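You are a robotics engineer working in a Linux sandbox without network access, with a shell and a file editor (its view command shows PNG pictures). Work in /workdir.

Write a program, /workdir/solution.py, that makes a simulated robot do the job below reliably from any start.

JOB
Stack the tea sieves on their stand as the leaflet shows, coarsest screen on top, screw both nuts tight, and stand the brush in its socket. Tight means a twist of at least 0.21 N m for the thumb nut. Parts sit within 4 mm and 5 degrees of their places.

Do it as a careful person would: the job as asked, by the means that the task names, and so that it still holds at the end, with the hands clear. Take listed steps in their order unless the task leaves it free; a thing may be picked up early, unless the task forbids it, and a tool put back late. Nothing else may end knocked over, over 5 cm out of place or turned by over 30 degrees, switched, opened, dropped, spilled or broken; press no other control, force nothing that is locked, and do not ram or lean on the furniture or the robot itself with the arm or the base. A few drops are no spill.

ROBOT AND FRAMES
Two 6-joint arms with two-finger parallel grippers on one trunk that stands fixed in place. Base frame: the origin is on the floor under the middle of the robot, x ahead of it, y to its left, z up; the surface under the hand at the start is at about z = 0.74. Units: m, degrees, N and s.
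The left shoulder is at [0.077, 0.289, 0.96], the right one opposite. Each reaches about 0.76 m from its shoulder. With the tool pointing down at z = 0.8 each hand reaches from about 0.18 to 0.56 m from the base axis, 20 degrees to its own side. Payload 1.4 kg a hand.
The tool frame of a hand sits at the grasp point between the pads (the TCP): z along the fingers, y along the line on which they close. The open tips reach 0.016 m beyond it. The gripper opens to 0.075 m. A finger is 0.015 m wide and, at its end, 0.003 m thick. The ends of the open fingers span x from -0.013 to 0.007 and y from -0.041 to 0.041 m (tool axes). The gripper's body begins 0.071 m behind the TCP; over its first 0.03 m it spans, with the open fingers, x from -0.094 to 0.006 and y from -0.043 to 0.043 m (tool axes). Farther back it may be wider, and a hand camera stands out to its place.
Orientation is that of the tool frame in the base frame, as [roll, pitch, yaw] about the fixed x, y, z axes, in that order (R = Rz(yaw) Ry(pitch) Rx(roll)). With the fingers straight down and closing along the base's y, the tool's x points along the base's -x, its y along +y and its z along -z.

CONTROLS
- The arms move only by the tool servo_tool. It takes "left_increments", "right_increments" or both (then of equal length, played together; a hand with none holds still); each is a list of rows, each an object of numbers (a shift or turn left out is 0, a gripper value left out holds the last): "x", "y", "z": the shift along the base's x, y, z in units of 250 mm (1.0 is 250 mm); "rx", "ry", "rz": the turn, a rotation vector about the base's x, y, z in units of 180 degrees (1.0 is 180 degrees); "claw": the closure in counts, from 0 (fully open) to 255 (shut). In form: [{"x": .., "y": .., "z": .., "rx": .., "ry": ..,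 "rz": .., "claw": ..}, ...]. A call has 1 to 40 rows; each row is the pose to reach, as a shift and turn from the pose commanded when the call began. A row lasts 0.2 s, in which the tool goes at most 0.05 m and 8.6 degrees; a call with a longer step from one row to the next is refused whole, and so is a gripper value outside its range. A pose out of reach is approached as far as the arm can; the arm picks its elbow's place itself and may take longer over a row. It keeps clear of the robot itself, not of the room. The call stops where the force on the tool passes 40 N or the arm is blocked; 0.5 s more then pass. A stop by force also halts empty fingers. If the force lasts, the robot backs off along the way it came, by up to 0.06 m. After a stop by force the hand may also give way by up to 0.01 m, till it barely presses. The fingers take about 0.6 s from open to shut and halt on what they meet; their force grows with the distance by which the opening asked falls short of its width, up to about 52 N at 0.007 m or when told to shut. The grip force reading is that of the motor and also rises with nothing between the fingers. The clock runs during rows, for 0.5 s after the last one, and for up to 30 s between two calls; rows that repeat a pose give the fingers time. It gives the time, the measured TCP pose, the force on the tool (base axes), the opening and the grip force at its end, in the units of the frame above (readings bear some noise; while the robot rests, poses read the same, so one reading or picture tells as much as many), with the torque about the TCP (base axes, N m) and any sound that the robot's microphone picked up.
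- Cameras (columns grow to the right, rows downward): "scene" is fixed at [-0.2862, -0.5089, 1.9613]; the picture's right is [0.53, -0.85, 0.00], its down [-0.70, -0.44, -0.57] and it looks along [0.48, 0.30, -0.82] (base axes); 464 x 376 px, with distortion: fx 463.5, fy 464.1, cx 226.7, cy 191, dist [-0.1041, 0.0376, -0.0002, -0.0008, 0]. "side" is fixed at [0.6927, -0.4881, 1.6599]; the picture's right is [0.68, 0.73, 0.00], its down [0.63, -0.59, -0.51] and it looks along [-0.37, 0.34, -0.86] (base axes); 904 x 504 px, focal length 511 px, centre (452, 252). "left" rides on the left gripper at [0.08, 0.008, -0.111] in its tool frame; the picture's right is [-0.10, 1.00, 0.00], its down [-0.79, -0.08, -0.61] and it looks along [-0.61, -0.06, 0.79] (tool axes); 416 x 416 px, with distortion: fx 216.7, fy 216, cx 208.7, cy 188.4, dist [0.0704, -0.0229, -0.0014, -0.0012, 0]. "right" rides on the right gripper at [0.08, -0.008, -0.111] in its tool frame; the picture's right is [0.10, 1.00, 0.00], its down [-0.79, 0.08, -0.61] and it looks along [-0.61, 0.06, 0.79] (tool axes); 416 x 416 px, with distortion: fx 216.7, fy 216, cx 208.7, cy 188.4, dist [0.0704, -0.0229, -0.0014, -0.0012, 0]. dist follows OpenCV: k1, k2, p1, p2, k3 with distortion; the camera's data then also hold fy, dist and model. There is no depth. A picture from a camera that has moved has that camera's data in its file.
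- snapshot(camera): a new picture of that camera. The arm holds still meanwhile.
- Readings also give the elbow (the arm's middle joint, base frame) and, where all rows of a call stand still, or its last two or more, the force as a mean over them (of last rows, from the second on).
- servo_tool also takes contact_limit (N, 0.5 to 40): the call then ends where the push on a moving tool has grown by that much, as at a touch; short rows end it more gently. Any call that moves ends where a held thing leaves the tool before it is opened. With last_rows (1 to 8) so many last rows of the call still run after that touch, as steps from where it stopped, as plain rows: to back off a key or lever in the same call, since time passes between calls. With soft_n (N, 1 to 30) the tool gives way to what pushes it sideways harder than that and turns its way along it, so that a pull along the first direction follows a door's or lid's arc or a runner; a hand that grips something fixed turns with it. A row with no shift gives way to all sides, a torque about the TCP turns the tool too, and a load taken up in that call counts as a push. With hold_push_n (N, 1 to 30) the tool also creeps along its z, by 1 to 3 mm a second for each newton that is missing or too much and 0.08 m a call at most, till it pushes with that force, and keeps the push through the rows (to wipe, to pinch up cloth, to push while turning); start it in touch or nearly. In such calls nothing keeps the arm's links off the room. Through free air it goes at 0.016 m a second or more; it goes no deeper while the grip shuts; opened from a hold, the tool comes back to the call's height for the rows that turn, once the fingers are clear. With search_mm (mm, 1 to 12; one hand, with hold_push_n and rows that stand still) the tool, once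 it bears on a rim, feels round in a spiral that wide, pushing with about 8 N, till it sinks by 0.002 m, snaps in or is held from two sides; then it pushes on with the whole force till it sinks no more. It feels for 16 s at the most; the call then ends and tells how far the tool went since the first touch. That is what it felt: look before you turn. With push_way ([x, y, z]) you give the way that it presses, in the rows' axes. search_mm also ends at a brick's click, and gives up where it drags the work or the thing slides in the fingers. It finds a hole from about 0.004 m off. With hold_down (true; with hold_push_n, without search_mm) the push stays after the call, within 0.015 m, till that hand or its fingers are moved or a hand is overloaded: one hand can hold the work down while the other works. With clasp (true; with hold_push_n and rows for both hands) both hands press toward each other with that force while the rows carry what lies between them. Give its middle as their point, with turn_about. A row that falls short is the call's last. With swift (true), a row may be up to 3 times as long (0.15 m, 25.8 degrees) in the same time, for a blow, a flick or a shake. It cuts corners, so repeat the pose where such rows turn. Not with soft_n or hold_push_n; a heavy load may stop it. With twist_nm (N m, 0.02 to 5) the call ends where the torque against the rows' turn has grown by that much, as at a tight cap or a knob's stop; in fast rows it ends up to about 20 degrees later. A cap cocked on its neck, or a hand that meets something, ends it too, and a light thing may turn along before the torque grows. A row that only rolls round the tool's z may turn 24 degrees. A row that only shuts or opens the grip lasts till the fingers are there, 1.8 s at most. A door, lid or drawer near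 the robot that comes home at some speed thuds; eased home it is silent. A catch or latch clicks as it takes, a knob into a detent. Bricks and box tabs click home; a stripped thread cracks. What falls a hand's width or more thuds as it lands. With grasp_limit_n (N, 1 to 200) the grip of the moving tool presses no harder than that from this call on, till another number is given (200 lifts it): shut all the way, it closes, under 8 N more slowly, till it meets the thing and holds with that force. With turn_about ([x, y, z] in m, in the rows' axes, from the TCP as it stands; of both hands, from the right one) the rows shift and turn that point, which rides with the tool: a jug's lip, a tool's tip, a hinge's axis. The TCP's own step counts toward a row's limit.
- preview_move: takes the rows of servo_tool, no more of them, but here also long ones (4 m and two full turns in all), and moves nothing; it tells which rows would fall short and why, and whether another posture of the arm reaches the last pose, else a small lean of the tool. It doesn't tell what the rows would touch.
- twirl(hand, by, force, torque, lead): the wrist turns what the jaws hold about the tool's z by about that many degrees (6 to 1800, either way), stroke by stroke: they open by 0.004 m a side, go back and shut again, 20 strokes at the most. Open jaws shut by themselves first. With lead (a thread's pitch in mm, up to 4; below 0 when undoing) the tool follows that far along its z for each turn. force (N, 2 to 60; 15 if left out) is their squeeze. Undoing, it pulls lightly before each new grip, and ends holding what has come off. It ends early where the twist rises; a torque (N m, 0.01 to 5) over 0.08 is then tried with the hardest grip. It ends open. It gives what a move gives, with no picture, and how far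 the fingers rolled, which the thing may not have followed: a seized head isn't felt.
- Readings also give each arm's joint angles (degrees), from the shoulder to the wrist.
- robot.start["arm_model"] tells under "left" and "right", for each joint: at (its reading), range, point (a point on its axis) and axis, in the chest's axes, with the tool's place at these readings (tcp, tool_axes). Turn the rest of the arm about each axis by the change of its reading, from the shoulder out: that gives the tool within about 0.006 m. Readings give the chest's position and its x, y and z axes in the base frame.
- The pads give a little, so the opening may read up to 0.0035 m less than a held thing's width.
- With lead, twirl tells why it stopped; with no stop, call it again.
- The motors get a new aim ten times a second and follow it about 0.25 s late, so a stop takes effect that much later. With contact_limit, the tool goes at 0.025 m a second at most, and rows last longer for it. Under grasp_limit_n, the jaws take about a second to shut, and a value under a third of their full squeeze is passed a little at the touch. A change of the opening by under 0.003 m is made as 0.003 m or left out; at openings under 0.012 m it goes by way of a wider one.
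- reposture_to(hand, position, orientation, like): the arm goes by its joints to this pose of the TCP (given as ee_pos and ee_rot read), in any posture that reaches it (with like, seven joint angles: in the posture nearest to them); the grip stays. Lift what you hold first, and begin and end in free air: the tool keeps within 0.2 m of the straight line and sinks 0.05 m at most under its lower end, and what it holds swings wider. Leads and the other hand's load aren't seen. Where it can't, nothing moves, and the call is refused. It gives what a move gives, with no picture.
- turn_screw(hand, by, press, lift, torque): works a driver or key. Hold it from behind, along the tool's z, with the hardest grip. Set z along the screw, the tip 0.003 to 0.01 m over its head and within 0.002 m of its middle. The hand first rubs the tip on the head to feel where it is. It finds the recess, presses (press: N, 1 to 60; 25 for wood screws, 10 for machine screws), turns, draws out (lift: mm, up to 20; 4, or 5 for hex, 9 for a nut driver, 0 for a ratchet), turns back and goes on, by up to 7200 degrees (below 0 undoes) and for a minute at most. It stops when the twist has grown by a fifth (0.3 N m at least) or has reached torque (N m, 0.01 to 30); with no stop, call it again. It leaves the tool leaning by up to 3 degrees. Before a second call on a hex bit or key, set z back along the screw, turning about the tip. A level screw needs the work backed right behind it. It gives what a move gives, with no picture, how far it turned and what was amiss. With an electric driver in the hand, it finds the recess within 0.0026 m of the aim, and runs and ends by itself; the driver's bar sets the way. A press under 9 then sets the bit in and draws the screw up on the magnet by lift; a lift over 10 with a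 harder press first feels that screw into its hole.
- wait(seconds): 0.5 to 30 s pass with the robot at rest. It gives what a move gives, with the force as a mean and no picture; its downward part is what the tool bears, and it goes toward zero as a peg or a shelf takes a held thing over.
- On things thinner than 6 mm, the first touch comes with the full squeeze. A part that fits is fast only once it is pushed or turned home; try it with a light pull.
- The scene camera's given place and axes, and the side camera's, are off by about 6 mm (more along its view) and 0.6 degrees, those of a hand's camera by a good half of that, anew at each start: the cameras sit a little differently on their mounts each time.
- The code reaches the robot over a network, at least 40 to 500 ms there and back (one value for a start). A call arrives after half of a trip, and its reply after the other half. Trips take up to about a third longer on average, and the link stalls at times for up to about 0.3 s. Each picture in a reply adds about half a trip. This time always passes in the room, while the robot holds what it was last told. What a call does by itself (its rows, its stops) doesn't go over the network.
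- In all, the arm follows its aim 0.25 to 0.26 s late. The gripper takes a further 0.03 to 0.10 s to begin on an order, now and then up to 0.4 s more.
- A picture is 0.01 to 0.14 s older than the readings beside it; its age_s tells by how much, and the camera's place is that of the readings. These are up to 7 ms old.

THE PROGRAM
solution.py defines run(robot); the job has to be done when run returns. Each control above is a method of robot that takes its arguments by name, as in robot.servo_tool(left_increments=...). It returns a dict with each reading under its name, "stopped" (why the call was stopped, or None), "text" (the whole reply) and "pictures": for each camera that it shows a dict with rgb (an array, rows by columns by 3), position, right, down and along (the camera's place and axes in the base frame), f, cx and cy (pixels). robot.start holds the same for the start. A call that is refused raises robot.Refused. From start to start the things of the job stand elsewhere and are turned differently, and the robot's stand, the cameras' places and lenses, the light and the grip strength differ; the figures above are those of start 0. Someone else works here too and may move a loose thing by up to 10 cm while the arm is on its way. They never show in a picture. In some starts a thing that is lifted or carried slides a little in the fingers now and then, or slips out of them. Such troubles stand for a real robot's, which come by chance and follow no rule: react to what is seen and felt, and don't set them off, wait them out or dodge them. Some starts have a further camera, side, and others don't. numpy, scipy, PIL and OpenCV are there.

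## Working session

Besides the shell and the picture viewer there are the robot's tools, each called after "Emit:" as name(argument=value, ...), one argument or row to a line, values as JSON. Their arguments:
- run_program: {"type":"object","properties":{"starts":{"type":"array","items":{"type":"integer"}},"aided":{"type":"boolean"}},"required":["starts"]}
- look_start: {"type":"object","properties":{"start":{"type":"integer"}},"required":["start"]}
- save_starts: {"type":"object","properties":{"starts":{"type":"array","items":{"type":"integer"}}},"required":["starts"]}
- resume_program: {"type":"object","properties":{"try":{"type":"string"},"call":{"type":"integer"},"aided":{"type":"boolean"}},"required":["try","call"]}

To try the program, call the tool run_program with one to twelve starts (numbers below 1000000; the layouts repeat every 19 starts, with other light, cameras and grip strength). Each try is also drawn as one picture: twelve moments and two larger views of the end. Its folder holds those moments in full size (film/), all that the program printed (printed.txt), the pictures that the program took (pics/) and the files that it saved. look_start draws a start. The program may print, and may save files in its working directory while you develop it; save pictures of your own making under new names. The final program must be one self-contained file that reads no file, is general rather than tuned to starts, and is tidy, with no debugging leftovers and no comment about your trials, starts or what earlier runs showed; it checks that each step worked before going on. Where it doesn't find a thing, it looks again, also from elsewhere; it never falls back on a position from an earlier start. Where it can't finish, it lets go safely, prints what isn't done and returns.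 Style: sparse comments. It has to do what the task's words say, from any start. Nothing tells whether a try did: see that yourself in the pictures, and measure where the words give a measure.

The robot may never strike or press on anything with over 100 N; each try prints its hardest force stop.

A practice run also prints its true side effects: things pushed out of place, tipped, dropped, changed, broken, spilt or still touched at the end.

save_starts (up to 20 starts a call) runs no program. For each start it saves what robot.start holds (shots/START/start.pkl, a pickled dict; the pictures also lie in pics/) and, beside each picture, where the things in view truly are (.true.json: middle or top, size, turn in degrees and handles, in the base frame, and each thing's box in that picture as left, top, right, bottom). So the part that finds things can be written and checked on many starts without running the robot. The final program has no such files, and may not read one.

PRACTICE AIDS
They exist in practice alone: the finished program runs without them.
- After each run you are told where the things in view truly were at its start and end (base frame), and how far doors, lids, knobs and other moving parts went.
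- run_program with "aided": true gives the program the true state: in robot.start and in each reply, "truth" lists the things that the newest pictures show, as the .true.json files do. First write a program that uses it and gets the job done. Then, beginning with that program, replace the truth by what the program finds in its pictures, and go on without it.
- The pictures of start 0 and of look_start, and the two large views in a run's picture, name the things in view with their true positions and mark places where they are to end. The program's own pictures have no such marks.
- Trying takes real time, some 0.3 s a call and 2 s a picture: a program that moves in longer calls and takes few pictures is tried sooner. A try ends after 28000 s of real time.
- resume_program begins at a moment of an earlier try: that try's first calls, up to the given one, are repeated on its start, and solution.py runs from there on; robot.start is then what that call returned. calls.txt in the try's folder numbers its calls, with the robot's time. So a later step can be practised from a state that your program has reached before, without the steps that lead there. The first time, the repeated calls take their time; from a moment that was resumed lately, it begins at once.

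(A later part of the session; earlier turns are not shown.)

View /workdir/tmp/a.png

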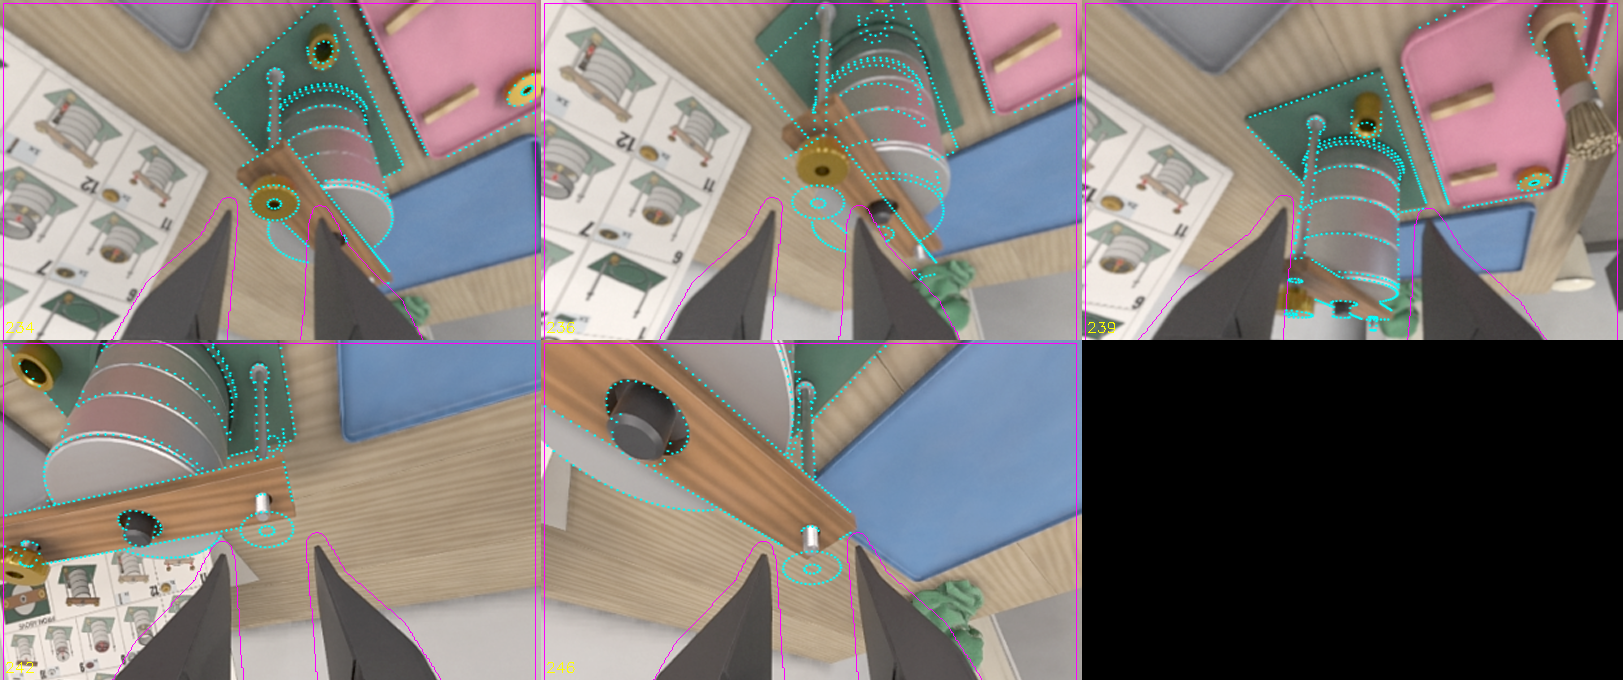

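```bash
cd /workdir; wc -l src/*.py dev/*.py; ls runs | tail -5
```

```text
   149 src/a_geom.py
   214 src/b_shapes.py
   171 src/c_vision.py
   330 src/d_world.py
   143 src/e_plan.py
   153 src/f_hand.py
   582 src/g_job.py
    80 dev/ba0.py
    80 dev/ba1.py
    40 dev/ba2.py
    13 dev/calls.py
    43 dev/devrun.py
    19 dev/e1.py
    28 dev/e2.py
     7 dev/e2a.py
    21 dev/e2b.py
    31 dev/e5.py
     5 dev/ed.py
    36 dev/explore_base.py
    53 dev/fing.py
    12 dev/full.py
   187 dev/g0.py
    28 dev/g1.py
    15 dev/h_err.py
    16 dev/jq.py
    18 dev/lagdata.py
    17 dev/lagdump.py
    17 dev/lib.py
    22 dev/m1.py
    27 dev/m2.py
    13 dev/m3.py
    17 dev/m4.py
    12 dev/mont.py
    15 dev/p1.py
    17 dev/p2.py
    40 dev/rp.py
    35 dev/spy.py
    22 dev/t1.py
    17 dev/t10.py
    18 dev/t2.py
     8 dev/t2b.py
    20 dev/t3.py
    12 dev/t4.py
    18 dev/t5.py
     8 dev/t6.py
    49 dev/t7.py
    20 dev/t8.py
    18 dev/t9.py
    13 dev/t_kin.py
    16 dev/tr.py
    78 dev/vis0.py
  3023 total
019_start50
019_start51
019_start52
019_start53
019_start56
```

```bash
cd /workdir; cat src/a_geom.py src/b_shapes.py
```

```text
"""Stacks the tea sieves on their stand, clamps them and stands the brush in its socket."""
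import itertools
import re

import cv2
import numpy as np
from scipy.sparse.csgraph import dijkstra
from scipy.spatial.transform import Rotation

HANDS = ("left", "right")
SIDE = {"left": 1, "right": -1}
TABLE = 0.74
UP = np.array([0.0, 0.0, 1.0])


# ---------------------------------------------------------------- geometry

def turn(axis, angle):
    """Rotation matrices about a coordinate axis; the angle (radians) may be an array."""
    c, s = np.cos(angle), np.sin(angle)
    i, j = (axis + 1) % 3, (axis + 2) % 3
    R = np.zeros(np.shape(angle) + (3, 3))
    R[..., axis, axis] = 1
    R[..., i, i], R[..., i, j], R[..., j, i], R[..., j, j] = c, -s, s, c
    return R


def rigid(p=(0, 0, 0), R=np.eye(3)):
    p = np.asarray(p, float)
    T = np.zeros(np.broadcast_shapes(p.shape[:-1], R.shape[:-2]) + (4, 4))
    T[..., :3, :3], T[..., :3, 3], T[..., 3, 3] = R, p, 1
    return T


def inverse(T):
    R = np.swapaxes(T[..., :3, :3], -1, -2)
    return rigid(-(R @ T[..., :3, 3:])[..., 0], R)


def apply(T, points):
    return np.asarray(points) @ T[:3, :3].T + T[:3, 3]


def twist(v):
    v = np.array(v, float)
    return rigid(v[..., :3], Rotation.from_rotvec(v[..., 3:]).as_matrix())


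def untwist(T):
    return np.concatenate([T[..., :3, 3], rotvec(T)], -1)


def adjoint(T):
    R = T[:3, :3]
    return np.block([[R, np.cross(T[:3, 3], R.T).T], [np.zeros((3, 3)), R]])


def spread(mm, degrees):
    """Covariance of a twist, from its deviations along and about each axis."""
    return np.diag(np.r_[np.broadcast_to(mm, 3) / 1000, np.radians(np.broadcast_to(degrees, 3))] ** 2 + 1e-14)


def rotvec(R):
    return Rotation.from_matrix(R[..., :3, :3]).as_rotvec()


def shifted(T, d):
    return rigid(d) @ T


def raised(T, dz):
    return shifted(T, UP * dz)


def turned_about(T, point, R):
    return rigid(point, R) @ shifted(T, -np.asarray(point))


def yaw_of(T):
    return np.arctan2(T[1, 0], T[0, 0])


def tilt_of(T):
    return np.degrees(np.arccos(np.clip(T[2, 2], -1, 1)))


def wrap(angle):
    return (angle + np.pi) % (2 * np.pi) - np.pi


def unit(v):
    return v / (np.linalg.norm(v, axis=-1, keepdims=True) + 1e-12)


def pointing(azimuth, tilt, lean=0.0):
    """Tool axes: fingers down, tipped ahead by tilt and sideways by lean, facing azimuth (degrees)."""
    return turn(2, np.radians(azimuth)) @ turn(0, np.radians(lean)) @ turn(1, np.pi - np.radians(tilt))


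def between(A, B, step=0.01, angle=4.0):
    """Poses on the straight way from A to B, without A."""
    d, r = B[:3, 3] - A[:3, 3], rotvec(B @ inverse(A))
    n = int(max(1, np.ceil(np.linalg.norm(d) / step), np.ceil(np.degrees(np.linalg.norm(r)) / angle)))
    u = np.arange(1, n + 1)[:, None] / n
    return rigid(A[:3, 3] + u * d, Rotation.from_rotvec(u * r).as_matrix() @ A[:3, :3])


# ---------------------------------------------------------------- arm kinematics

SHOULDER, UPPER_ARM, FOREARM, ELBOW_BEND, WRIST = 0.02, 0.264, 0.2523, np.radians(13.76), 0.074
WRIST_TO_TCP = np.array([0.044, 0.0, 0.166])
JOINT_LOW = np.radians([-140, -88, 13.76, -88, -88, -118])
JOINT_HIGH = np.radians([140, 118, 175, 88, 88, 118])


def arm_base(hand):
    return np.array([0.06, 0.3 * SIDE[hand], 0.96])


def forward(hand, q):
    """Tool poses for joint angles q (..., 6), signed alike for both arms."""
    a2, a3, a4 = q[..., 1], q[..., 1] + q[..., 2] - ELBOW_BEND, q[..., 1] + q[..., 2] + q[..., 3]
    r = SHOULDER + UPPER_ARM * np.sin(a2) + FOREARM * np.sin(a3) + WRIST * np.sin(a4)
    z = UPPER_ARM * np.cos(a2) + FOREARM * np.cos(a3) + WRIST * np.cos(a4)
    R = turn(2, q[..., 0]) @ turn(1, a4) @ turn(0, q[..., 4]) @ turn(2, q[..., 5])
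    wrist = np.stack([r * np.cos(q[..., 0]), r * np.sin(q[..., 0]), z], -1)
    return rigid(arm_base(hand) + wrist + R @ WRIST_TO_TCP, R)


def joints(hand, T):
    """Joint angles for tool poses; the elbow comes out beyond straight where a pose is too far."""
    w = T[..., :3, 3] - T[..., :3, :3] @ WRIST_TO_TCP - arm_base(hand)
    q1 = np.arctan2(w[..., 1], w[..., 0])
    R = turn(2, -q1) @ T[..., :3, :3]
    a4 = np.arctan2(R[..., 0, 2], R[..., 2, 2]) % (2 * np.pi)
    q5 = -np.arcsin(np.clip(R[..., 1, 2], -1, 1))
    q6 = np.arctan2(R[..., 1, 0], R[..., 1, 1])
    r = np.hypot(w[..., 0], w[..., 1]) - SHOULDER - WRIST * np.sin(a4)
    z = w[..., 2] - WRIST * np.cos(a4)
    c = (r * r + z * z - UPPER_ARM ** 2 - FOREARM ** 2) / (2 * UPPER_ARM * FOREARM)
    bend = np.arccos(np.clip(c, -1, 1)) - np.maximum(c - 1, 0)
    q2 = np.arctan2(r, z) - np.arctan2(FOREARM * np.sin(bend), UPPER_ARM + FOREARM * np.cos(bend))
    q3 = bend + ELBOW_BEND
    return np.stack([q1, q2, q3, a4 - q2 - q3, q5, q6], -1)


def read_pose(reply, hand):
    R = Rotation.from_euler("xyz", reply[hand + "_ee_rot"], degrees=True).as_matrix()
    return rigid(reply[hand + "_ee_pos"], R)


# ---------------------------------------------------------------- shapes
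# A part's origin is the middle of its underside. An edge's colour is its Lab step from outside to inside.

LIGHT, DARK, ANY = (1, 0, 0), (-1, 0, 0), (0, 0, 0)
GREEN, WOOD, BROWN = (0, -1, -0.5), (0, -0.5, 1), (-0.4, 0.1, 1)
NEAR, FAR = 1, -1
STUDS = np.array([[0.08, 0.0], [-0.08, 0.0]])
SOCKET, HOLDER = np.array([0.078, -0.0465]), np.array([0.085, -0.031])
TRAY_FLOOR = 0.004


class Circle:
    def __init__(self, z, r, colour, facing=0, at=(0, 0)):
        self.centre, self.r, self.colour, self.facing = np.array([*at, z]), r, colour, facing

    def marks(self, eye, spacing):
        """Points on the edge, with the ways along it and out of it."""
        a = np.linspace(0, 2 * np.pi, max(12, int(2 * np.pi * self.r / spacing)), endpoint=False)
        out = np.stack([np.cos(a), np.sin(a), 0 * a], -1)
        return self.centre + self.r * out, np.cross(UP, out), out


class Flanks:
    facing = 0

    def __init__(self, low, high, r, colour, at=(0, 0)):
        self.low, self.high, self.r, self.colour, self.at = low, high, r, colour, np.array([*at, 0])

    def marks(self, eye, spacing):
        d = eye - self.at
        away = np.hypot(d[0], d[1])
        n = max(3, int((self.high - self.low) / spacing * away / np.hypot(away, d[2] - self.high)))
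        a = np.arctan2(d[1], d[0]) + np.repeat([1, -1], n) * np.arccos(min(self.r / away, 1))
        out = np.stack([np.cos(a), np.sin(a), 0 * a], -1)
        z = np.tile(self.low + (np.arange(n) + 0.5) / n * (self.high - self.low), 2)
        return self.at + self.r * out + z[:, None] * UP, np.tile(UP, (2 * n, 1)), out


class Line:
    def __init__(self, a, b, out, colour, facing=0):
        self.a, self.b, self.out, self.colour, self.facing = np.array(a), np.array(b), out, colour, facing

    def marks(self, eye, spacing):
        n = max(2, int(np.linalg.norm(self.b - self.a) / spacing))
        u = (np.arange(n)[:, None] + 0.5) / n
        return self.a + u * (self.b - self.a), np.tile(unit(self.b - self.a), (n, 1)), np.tile(self.out, (n, 1))


def rectangle(a, b, z, colour, facing=0, corner=0.003):
    return [edge for s in (1, -1) for edge in (
        Line((s * a, corner - b, z), (s * a, b - corner, z), (s, 0, 0), colour, facing),
        Line((corner - a, s * b, z), (a - corner, s * b, z), (0, s, 0), colour, facing))]


class Tube:
    def __init__(self, low, high, outer, inner=-1.0, at=(0, 0)):
        self.low, self.high, self.outer, self.inner, self.at = low, high, outer, inner, np.array(at)

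    def distance(self, p):
        r = np.hypot(p[..., 0] - self.at[0], p[..., 1] - self.at[1])
        return beyond(np.maximum(r - self.outer, self.inner - r),
                      np.maximum(p[..., 2] - self.high, self.low - p[..., 2]))

    def balls(self):
        if self.outer < 0.012:
            return np.array([(*self.at, z, self.outer) for z in np.arange(self.low + self.outer, self.high, 0.008)])
        return np.array([(self.outer * np.cos(a), self.outer * np.sin(a), z, 0) for z in (self.low, self.high)
                         for a in np.arange(0, 2 * np.pi, 0.012 / self.outer)])

    def blocks(self, p, way, start, end, pad):
        t = (np.array([[self.low - pad], [self.high + pad]]) - p[:, 2]) / way[:, 2]
        a, b = np.maximum(t.min(0), start), np.minimum(t.max(0), end)
        q, e = p[:, :2] - self.at, way[:, :2]
        nearest = np.clip(-(q * e).sum(1) / (e * e).sum(1), a, b)
        r = np.linalg.norm(q + e * np.stack([nearest, a, b])[..., None], axis=-1)
        return (b > a) & (r[0] < self.outer + pad) & (r[1:].max(0) > self.inner - pad)


class Box:
    def __init__(self, low, high):
        self.low, self.high = np.array(low), np.array(high)

    def distance(self, p):
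        d = np.maximum(p - self.high, self.low - p)
        return beyond(beyond(d[..., 0], d[..., 1]), d[..., 2])

    def balls(self):
        r = (self.high[2] - self.low[2]) / 2
        x, y = (np.linspace(self.low[k] + r, self.high[k] - r, n) for k, n in ((0, 19), (1, 3)))
        return np.array([(a, b, self.low[2] + r, r) for a in x for b in y])

    def blocks(self, p, way, start, end, pad):
        t = np.stack([self.low - pad - p, self.high + pad - p]) / way
        return np.minimum(t.max(0).min(1), end) > np.maximum(t.min(0).max(1), start)


def beyond(a, b):
    return np.hypot(np.maximum(a, 0), np.maximum(b, 0)) + np.minimum(np.maximum(a, b), 0)


class Shape:
    """Edges and solids of a part. rest is its height over the table at first, sure a convincing likeness,
    and telling the number of the first edge that tells which way round it stands."""

    def __init__(self, radius, height, edges, solids, faint=(), rest=TRAY_FLOOR, sure=0.42, round_=True, telling=0):
        self.radius, self.height, self.solids = radius, height, solids
        self.edges, self.clear_edges = [*edges, *faint], len(edges)
        self.rest, self.sure, self.round, self.telling = rest, sure, round_, telling

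    def outline(self, eye, spacing):
        """Marks seen from eye: place, way along (the inside to its left), colour, edge number, whether it must show."""
        parts = []
        for k, edge in enumerate(self.edges):
            p, along, out = edge.marks(eye, spacing)
            to_eye = unit(eye - p)
            keep = ((out * to_eye).sum(1) - 0.05) * edge.facing >= 0
            along = along * np.where((np.cross(out, along) * to_eye).sum(1) < 0, -1, 1)[:, None]
            colour = unit(np.array(edge.colour, float))
            parts.append(np.c_[p, along, np.tile([*colour, k, k < self.clear_edges], (len(p), 1))][keep])
        return np.concatenate(parts)

    def hides(self, eye, p, pad):
        length = np.linalg.norm(eye - p, axis=1)
        way = (eye - p) / length[:, None] + 1e-9
        start = 0.003 if pad <= 0 else 0.002 + pad
        return np.any([np.zeros(len(p), bool)] + [s.blocks(p, way, start, length, pad) for s in self.solids], 0)


def rim(z):
    return [Circle(z - 0.0008, 0.051, LIGHT, NEAR), Circle(z - 0.0002, 0.0506, LIGHT, FAR),
            Circle(z - 0.0002, 0.0474, ANY, NEAR), Circle(z - 0.0008, 0.047, DARK, FAR)]


def screen(colour):
    return Shape(0.0452, 0.024,
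                 [Circle(0.0055, 0.0452, colour, FAR), Circle(0.003, 0.0452, colour, NEAR),
                  Circle(0.0055, 0.0385, -np.array(colour), NEAR), Circle(0.024, 0.0063, colour, FAR),
                  Flanks(0.008, 0.023, 0.0063, colour)],
                 [Tube(0, 0.005, 0.0452), Tube(0, 0.024, 0.0063)])


def bar(colour, rest):
    return Shape(0.098, 0.01,
                 rectangle(0.096, 0.019, 0.01, colour, FAR) + rectangle(0.096, 0.019, 0.0, colour, NEAR)
                 + [Circle(0.01, 0.0122, (-1, 0, -0.5))] + [Circle(0.01, 0.0046, DARK, 0, at) for at in STUDS],
                 [Box((-0.096, -0.019, 0), (0.096, 0.019, 0.01))], rest=rest, sure=0.33, round_=False)


def tray(a, b, pink=(0, 1, -0.6)):
    rims = [Box(*np.sort([(s * x, s * y, 0), (s * a, s * b, 0.013)], 0))
            for s in (1, -1) for x, y in ((a - 0.004, -b), (-a, b - 0.004))]
    blocks = [Box((x - 0.004, 0.002, 0), (x + 0.004, 0.048, 0.016)) for x in (-0.05, 0.05)]
    return Shape(np.hypot(a, b), 0.024,
                 rectangle(a, b, 0.012, pink, FAR, 0.014) + rectangle(a, b, 0.007, pink, NEAR, 0.014)
                 + [Flanks(0.006, 0.023, 0.012, WOOD, HOLDER), Circle(0.024, 0.012, WOOD, FAR, HOLDER),
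                    Circle(0.004, 0.012, WOOD, NEAR, HOLDER)],
                 [Box((-a, -b, 0), (a, b, TRAY_FLOOR)), Tube(0, 0.024, 0.012, 0.0075, HOLDER), *rims, *blocks],
                 rest=0.0, sure=0.3, round_=False, telling=8)


SHAPES = {
    "tray": tray(0.1125, 0.0575),
    "stand": Shape(
        0.119, 0.17,
        rectangle(0.1, 0.065, 0.0093, GREEN, FAR) + rectangle(0.0995, 0.0645, 0.004, GREEN, NEAR)
        + [Circle(0.0143, 0.0527, DARK, FAR), Flanks(0.012, 0.032, 0.0118, (0, 1, 1), SOCKET),
           Circle(0.0343, 0.0118, (0.5, 1, 1), FAR, SOCKET), Circle(0.0343, 0.0075, DARK, 0, SOCKET)]
        + [edge for at in STUDS for edge in (
            Circle(0.015, 0.0074, (1, 1, 0), 0, at), Flanks(0.02, 0.075, 0.0039, ANY, at),
            Flanks(0.075, 0.138, 0.0039, ANY, at), Circle(0.147, 0.0068, ANY, FAR, at),
            Flanks(0.152, 0.168, 0.0038, ANY, at), Circle(0.17, 0.003, ANY, FAR, at))],
        [Box((-0.1, -0.065, 0), (0.1, 0.065, 0.009)), Tube(0, 0.0343, 0.0118, 0.0075, SOCKET)]
        + [solid for at in STUDS for solid in (Tube(0, 0.17, 0.0039, at=at), Tube(0.143, 0.147, 0.0068, at=at))],
        [Circle(0.0143, 0.0565, LIGHT, NEAR), Circle(0.01, 0.0565, DARK, NEAR), Circle(0.0143, 0.0527, DARK, NEAR)], rest=0.0, sure=0.28, round_=False),
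    "pan": Shape(0.051, 0.03, rim(0.03), [Tube(0, 0.0295, 0.051, 0.047), Tube(0, 0.002, 0.051)],
                 [Flanks(0.003, 0.027, 0.051, ANY)], sure=0.38),
    "ring": Shape(0.051, 0.042, rim(0.042) + [Circle(0.011, 0.0377, (-1, 0, -1))],
                  [Tube(0.008, 0.0415, 0.051, 0.047), Tube(0, 0.011, 0.046, 0.038)],
                  [Flanks(0.01, 0.039, 0.051, ANY)]),
    "fine screen": screen((0, 0.4, -1)),
    "medium screen": screen((0.3, 0, 1)),
    "coarse screen": screen((0, 1, 0.6)),
    "lid": Shape(0.051, 0.034,
                 [Circle(0.011, 0.051, ANY), Flanks(0.014, 0.032, 0.0076, DARK),
                  Circle(0.0335, 0.0076, DARK, FAR), Circle(0.012, 0.0076, DARK, NEAR)],
                 [Tube(0.008, 0.011, 0.051), Tube(0, 0.011, 0.046), Tube(0.01, 0.0335, 0.0076)], sure=0.5),
    "bar": bar(ANY, 0.0),
    "bar on blocks": bar(WOOD, 0.016),
    "nut": Shape(0.0145, 0.016, [Circle(0.016, 0.0145, (0.3, -1, 1)), Circle(0.016, 0.004, DARK)],
                 [Tube(0.006, 0.016, 0.0145), Tube(0, 0.006, 0.009)]),
    "brush": Shape(0.01, 0.101, [Flanks(0.002, 0.03, 0.0068, BROWN), Flanks(0.03, 0.06, 0.0068, BROWN),
                                 Circle(0.0005, 0.0065, BROWN, NEAR), Flanks(0.063, 0.074, 0.0075, ANY)],
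                   [Tube(0, 0.075, 0.0068), Tube(0.075, 0.101, 0.0095)], sure=0.25),
}

PLINTH = Box((-0.07, -0.44, 0.8), (0.165, 0.44, 0.86))

# A finger in the tool's frame: z, x of its back, thickness.
FINGER = np.array([[0.016, -0.003, 0.003], [0.004, -0.016, 0.005], [-0.016, -0.036, 0.008],
                   [-0.036, -0.058, 0.016], [-0.046, -0.092, 0.021], [-0.07, -0.092, 0.023]])
FINGER_FRONT, OPEN = 0.006, 0.075


def open_fingers():
    z, x = [0.0135, 0.008, 0.0, -0.01, -0.02, -0.03], [-0.0065, -0.0112, -0.0183, -0.0248, -0.0311, -0.0375]
    back = np.c_[x, np.full(6, OPEN / 2), z]
    z, y = [0.0135, 0.006, -0.004, -0.016, -0.028, -0.04], [0.0009, 0.0027, 0.0044, 0.0067, 0.0118, 0.0168]
    front = np.c_[np.full(6, FINGER_FRONT), OPEN / 2 + np.array(y), z]
    tip = np.array([[0.0027, OPEN / 2 + 0.0005, 0.016], [0.0027, OPEN / 2 + 0.002, 0.016]])
    return Shape(0.06, 0, [Line(a * (1, s, 1), b * (1, s, 1), np.multiply(out, (1, s, 1)), DARK)
                           for line, out in ((back, (-1, -1, 0)), (front, (0, 1, 0)), (tip, (0, 0, 1)))
                           for a, b in zip(line, line[1:]) for s in (1, -1)], [], round_=False)
```

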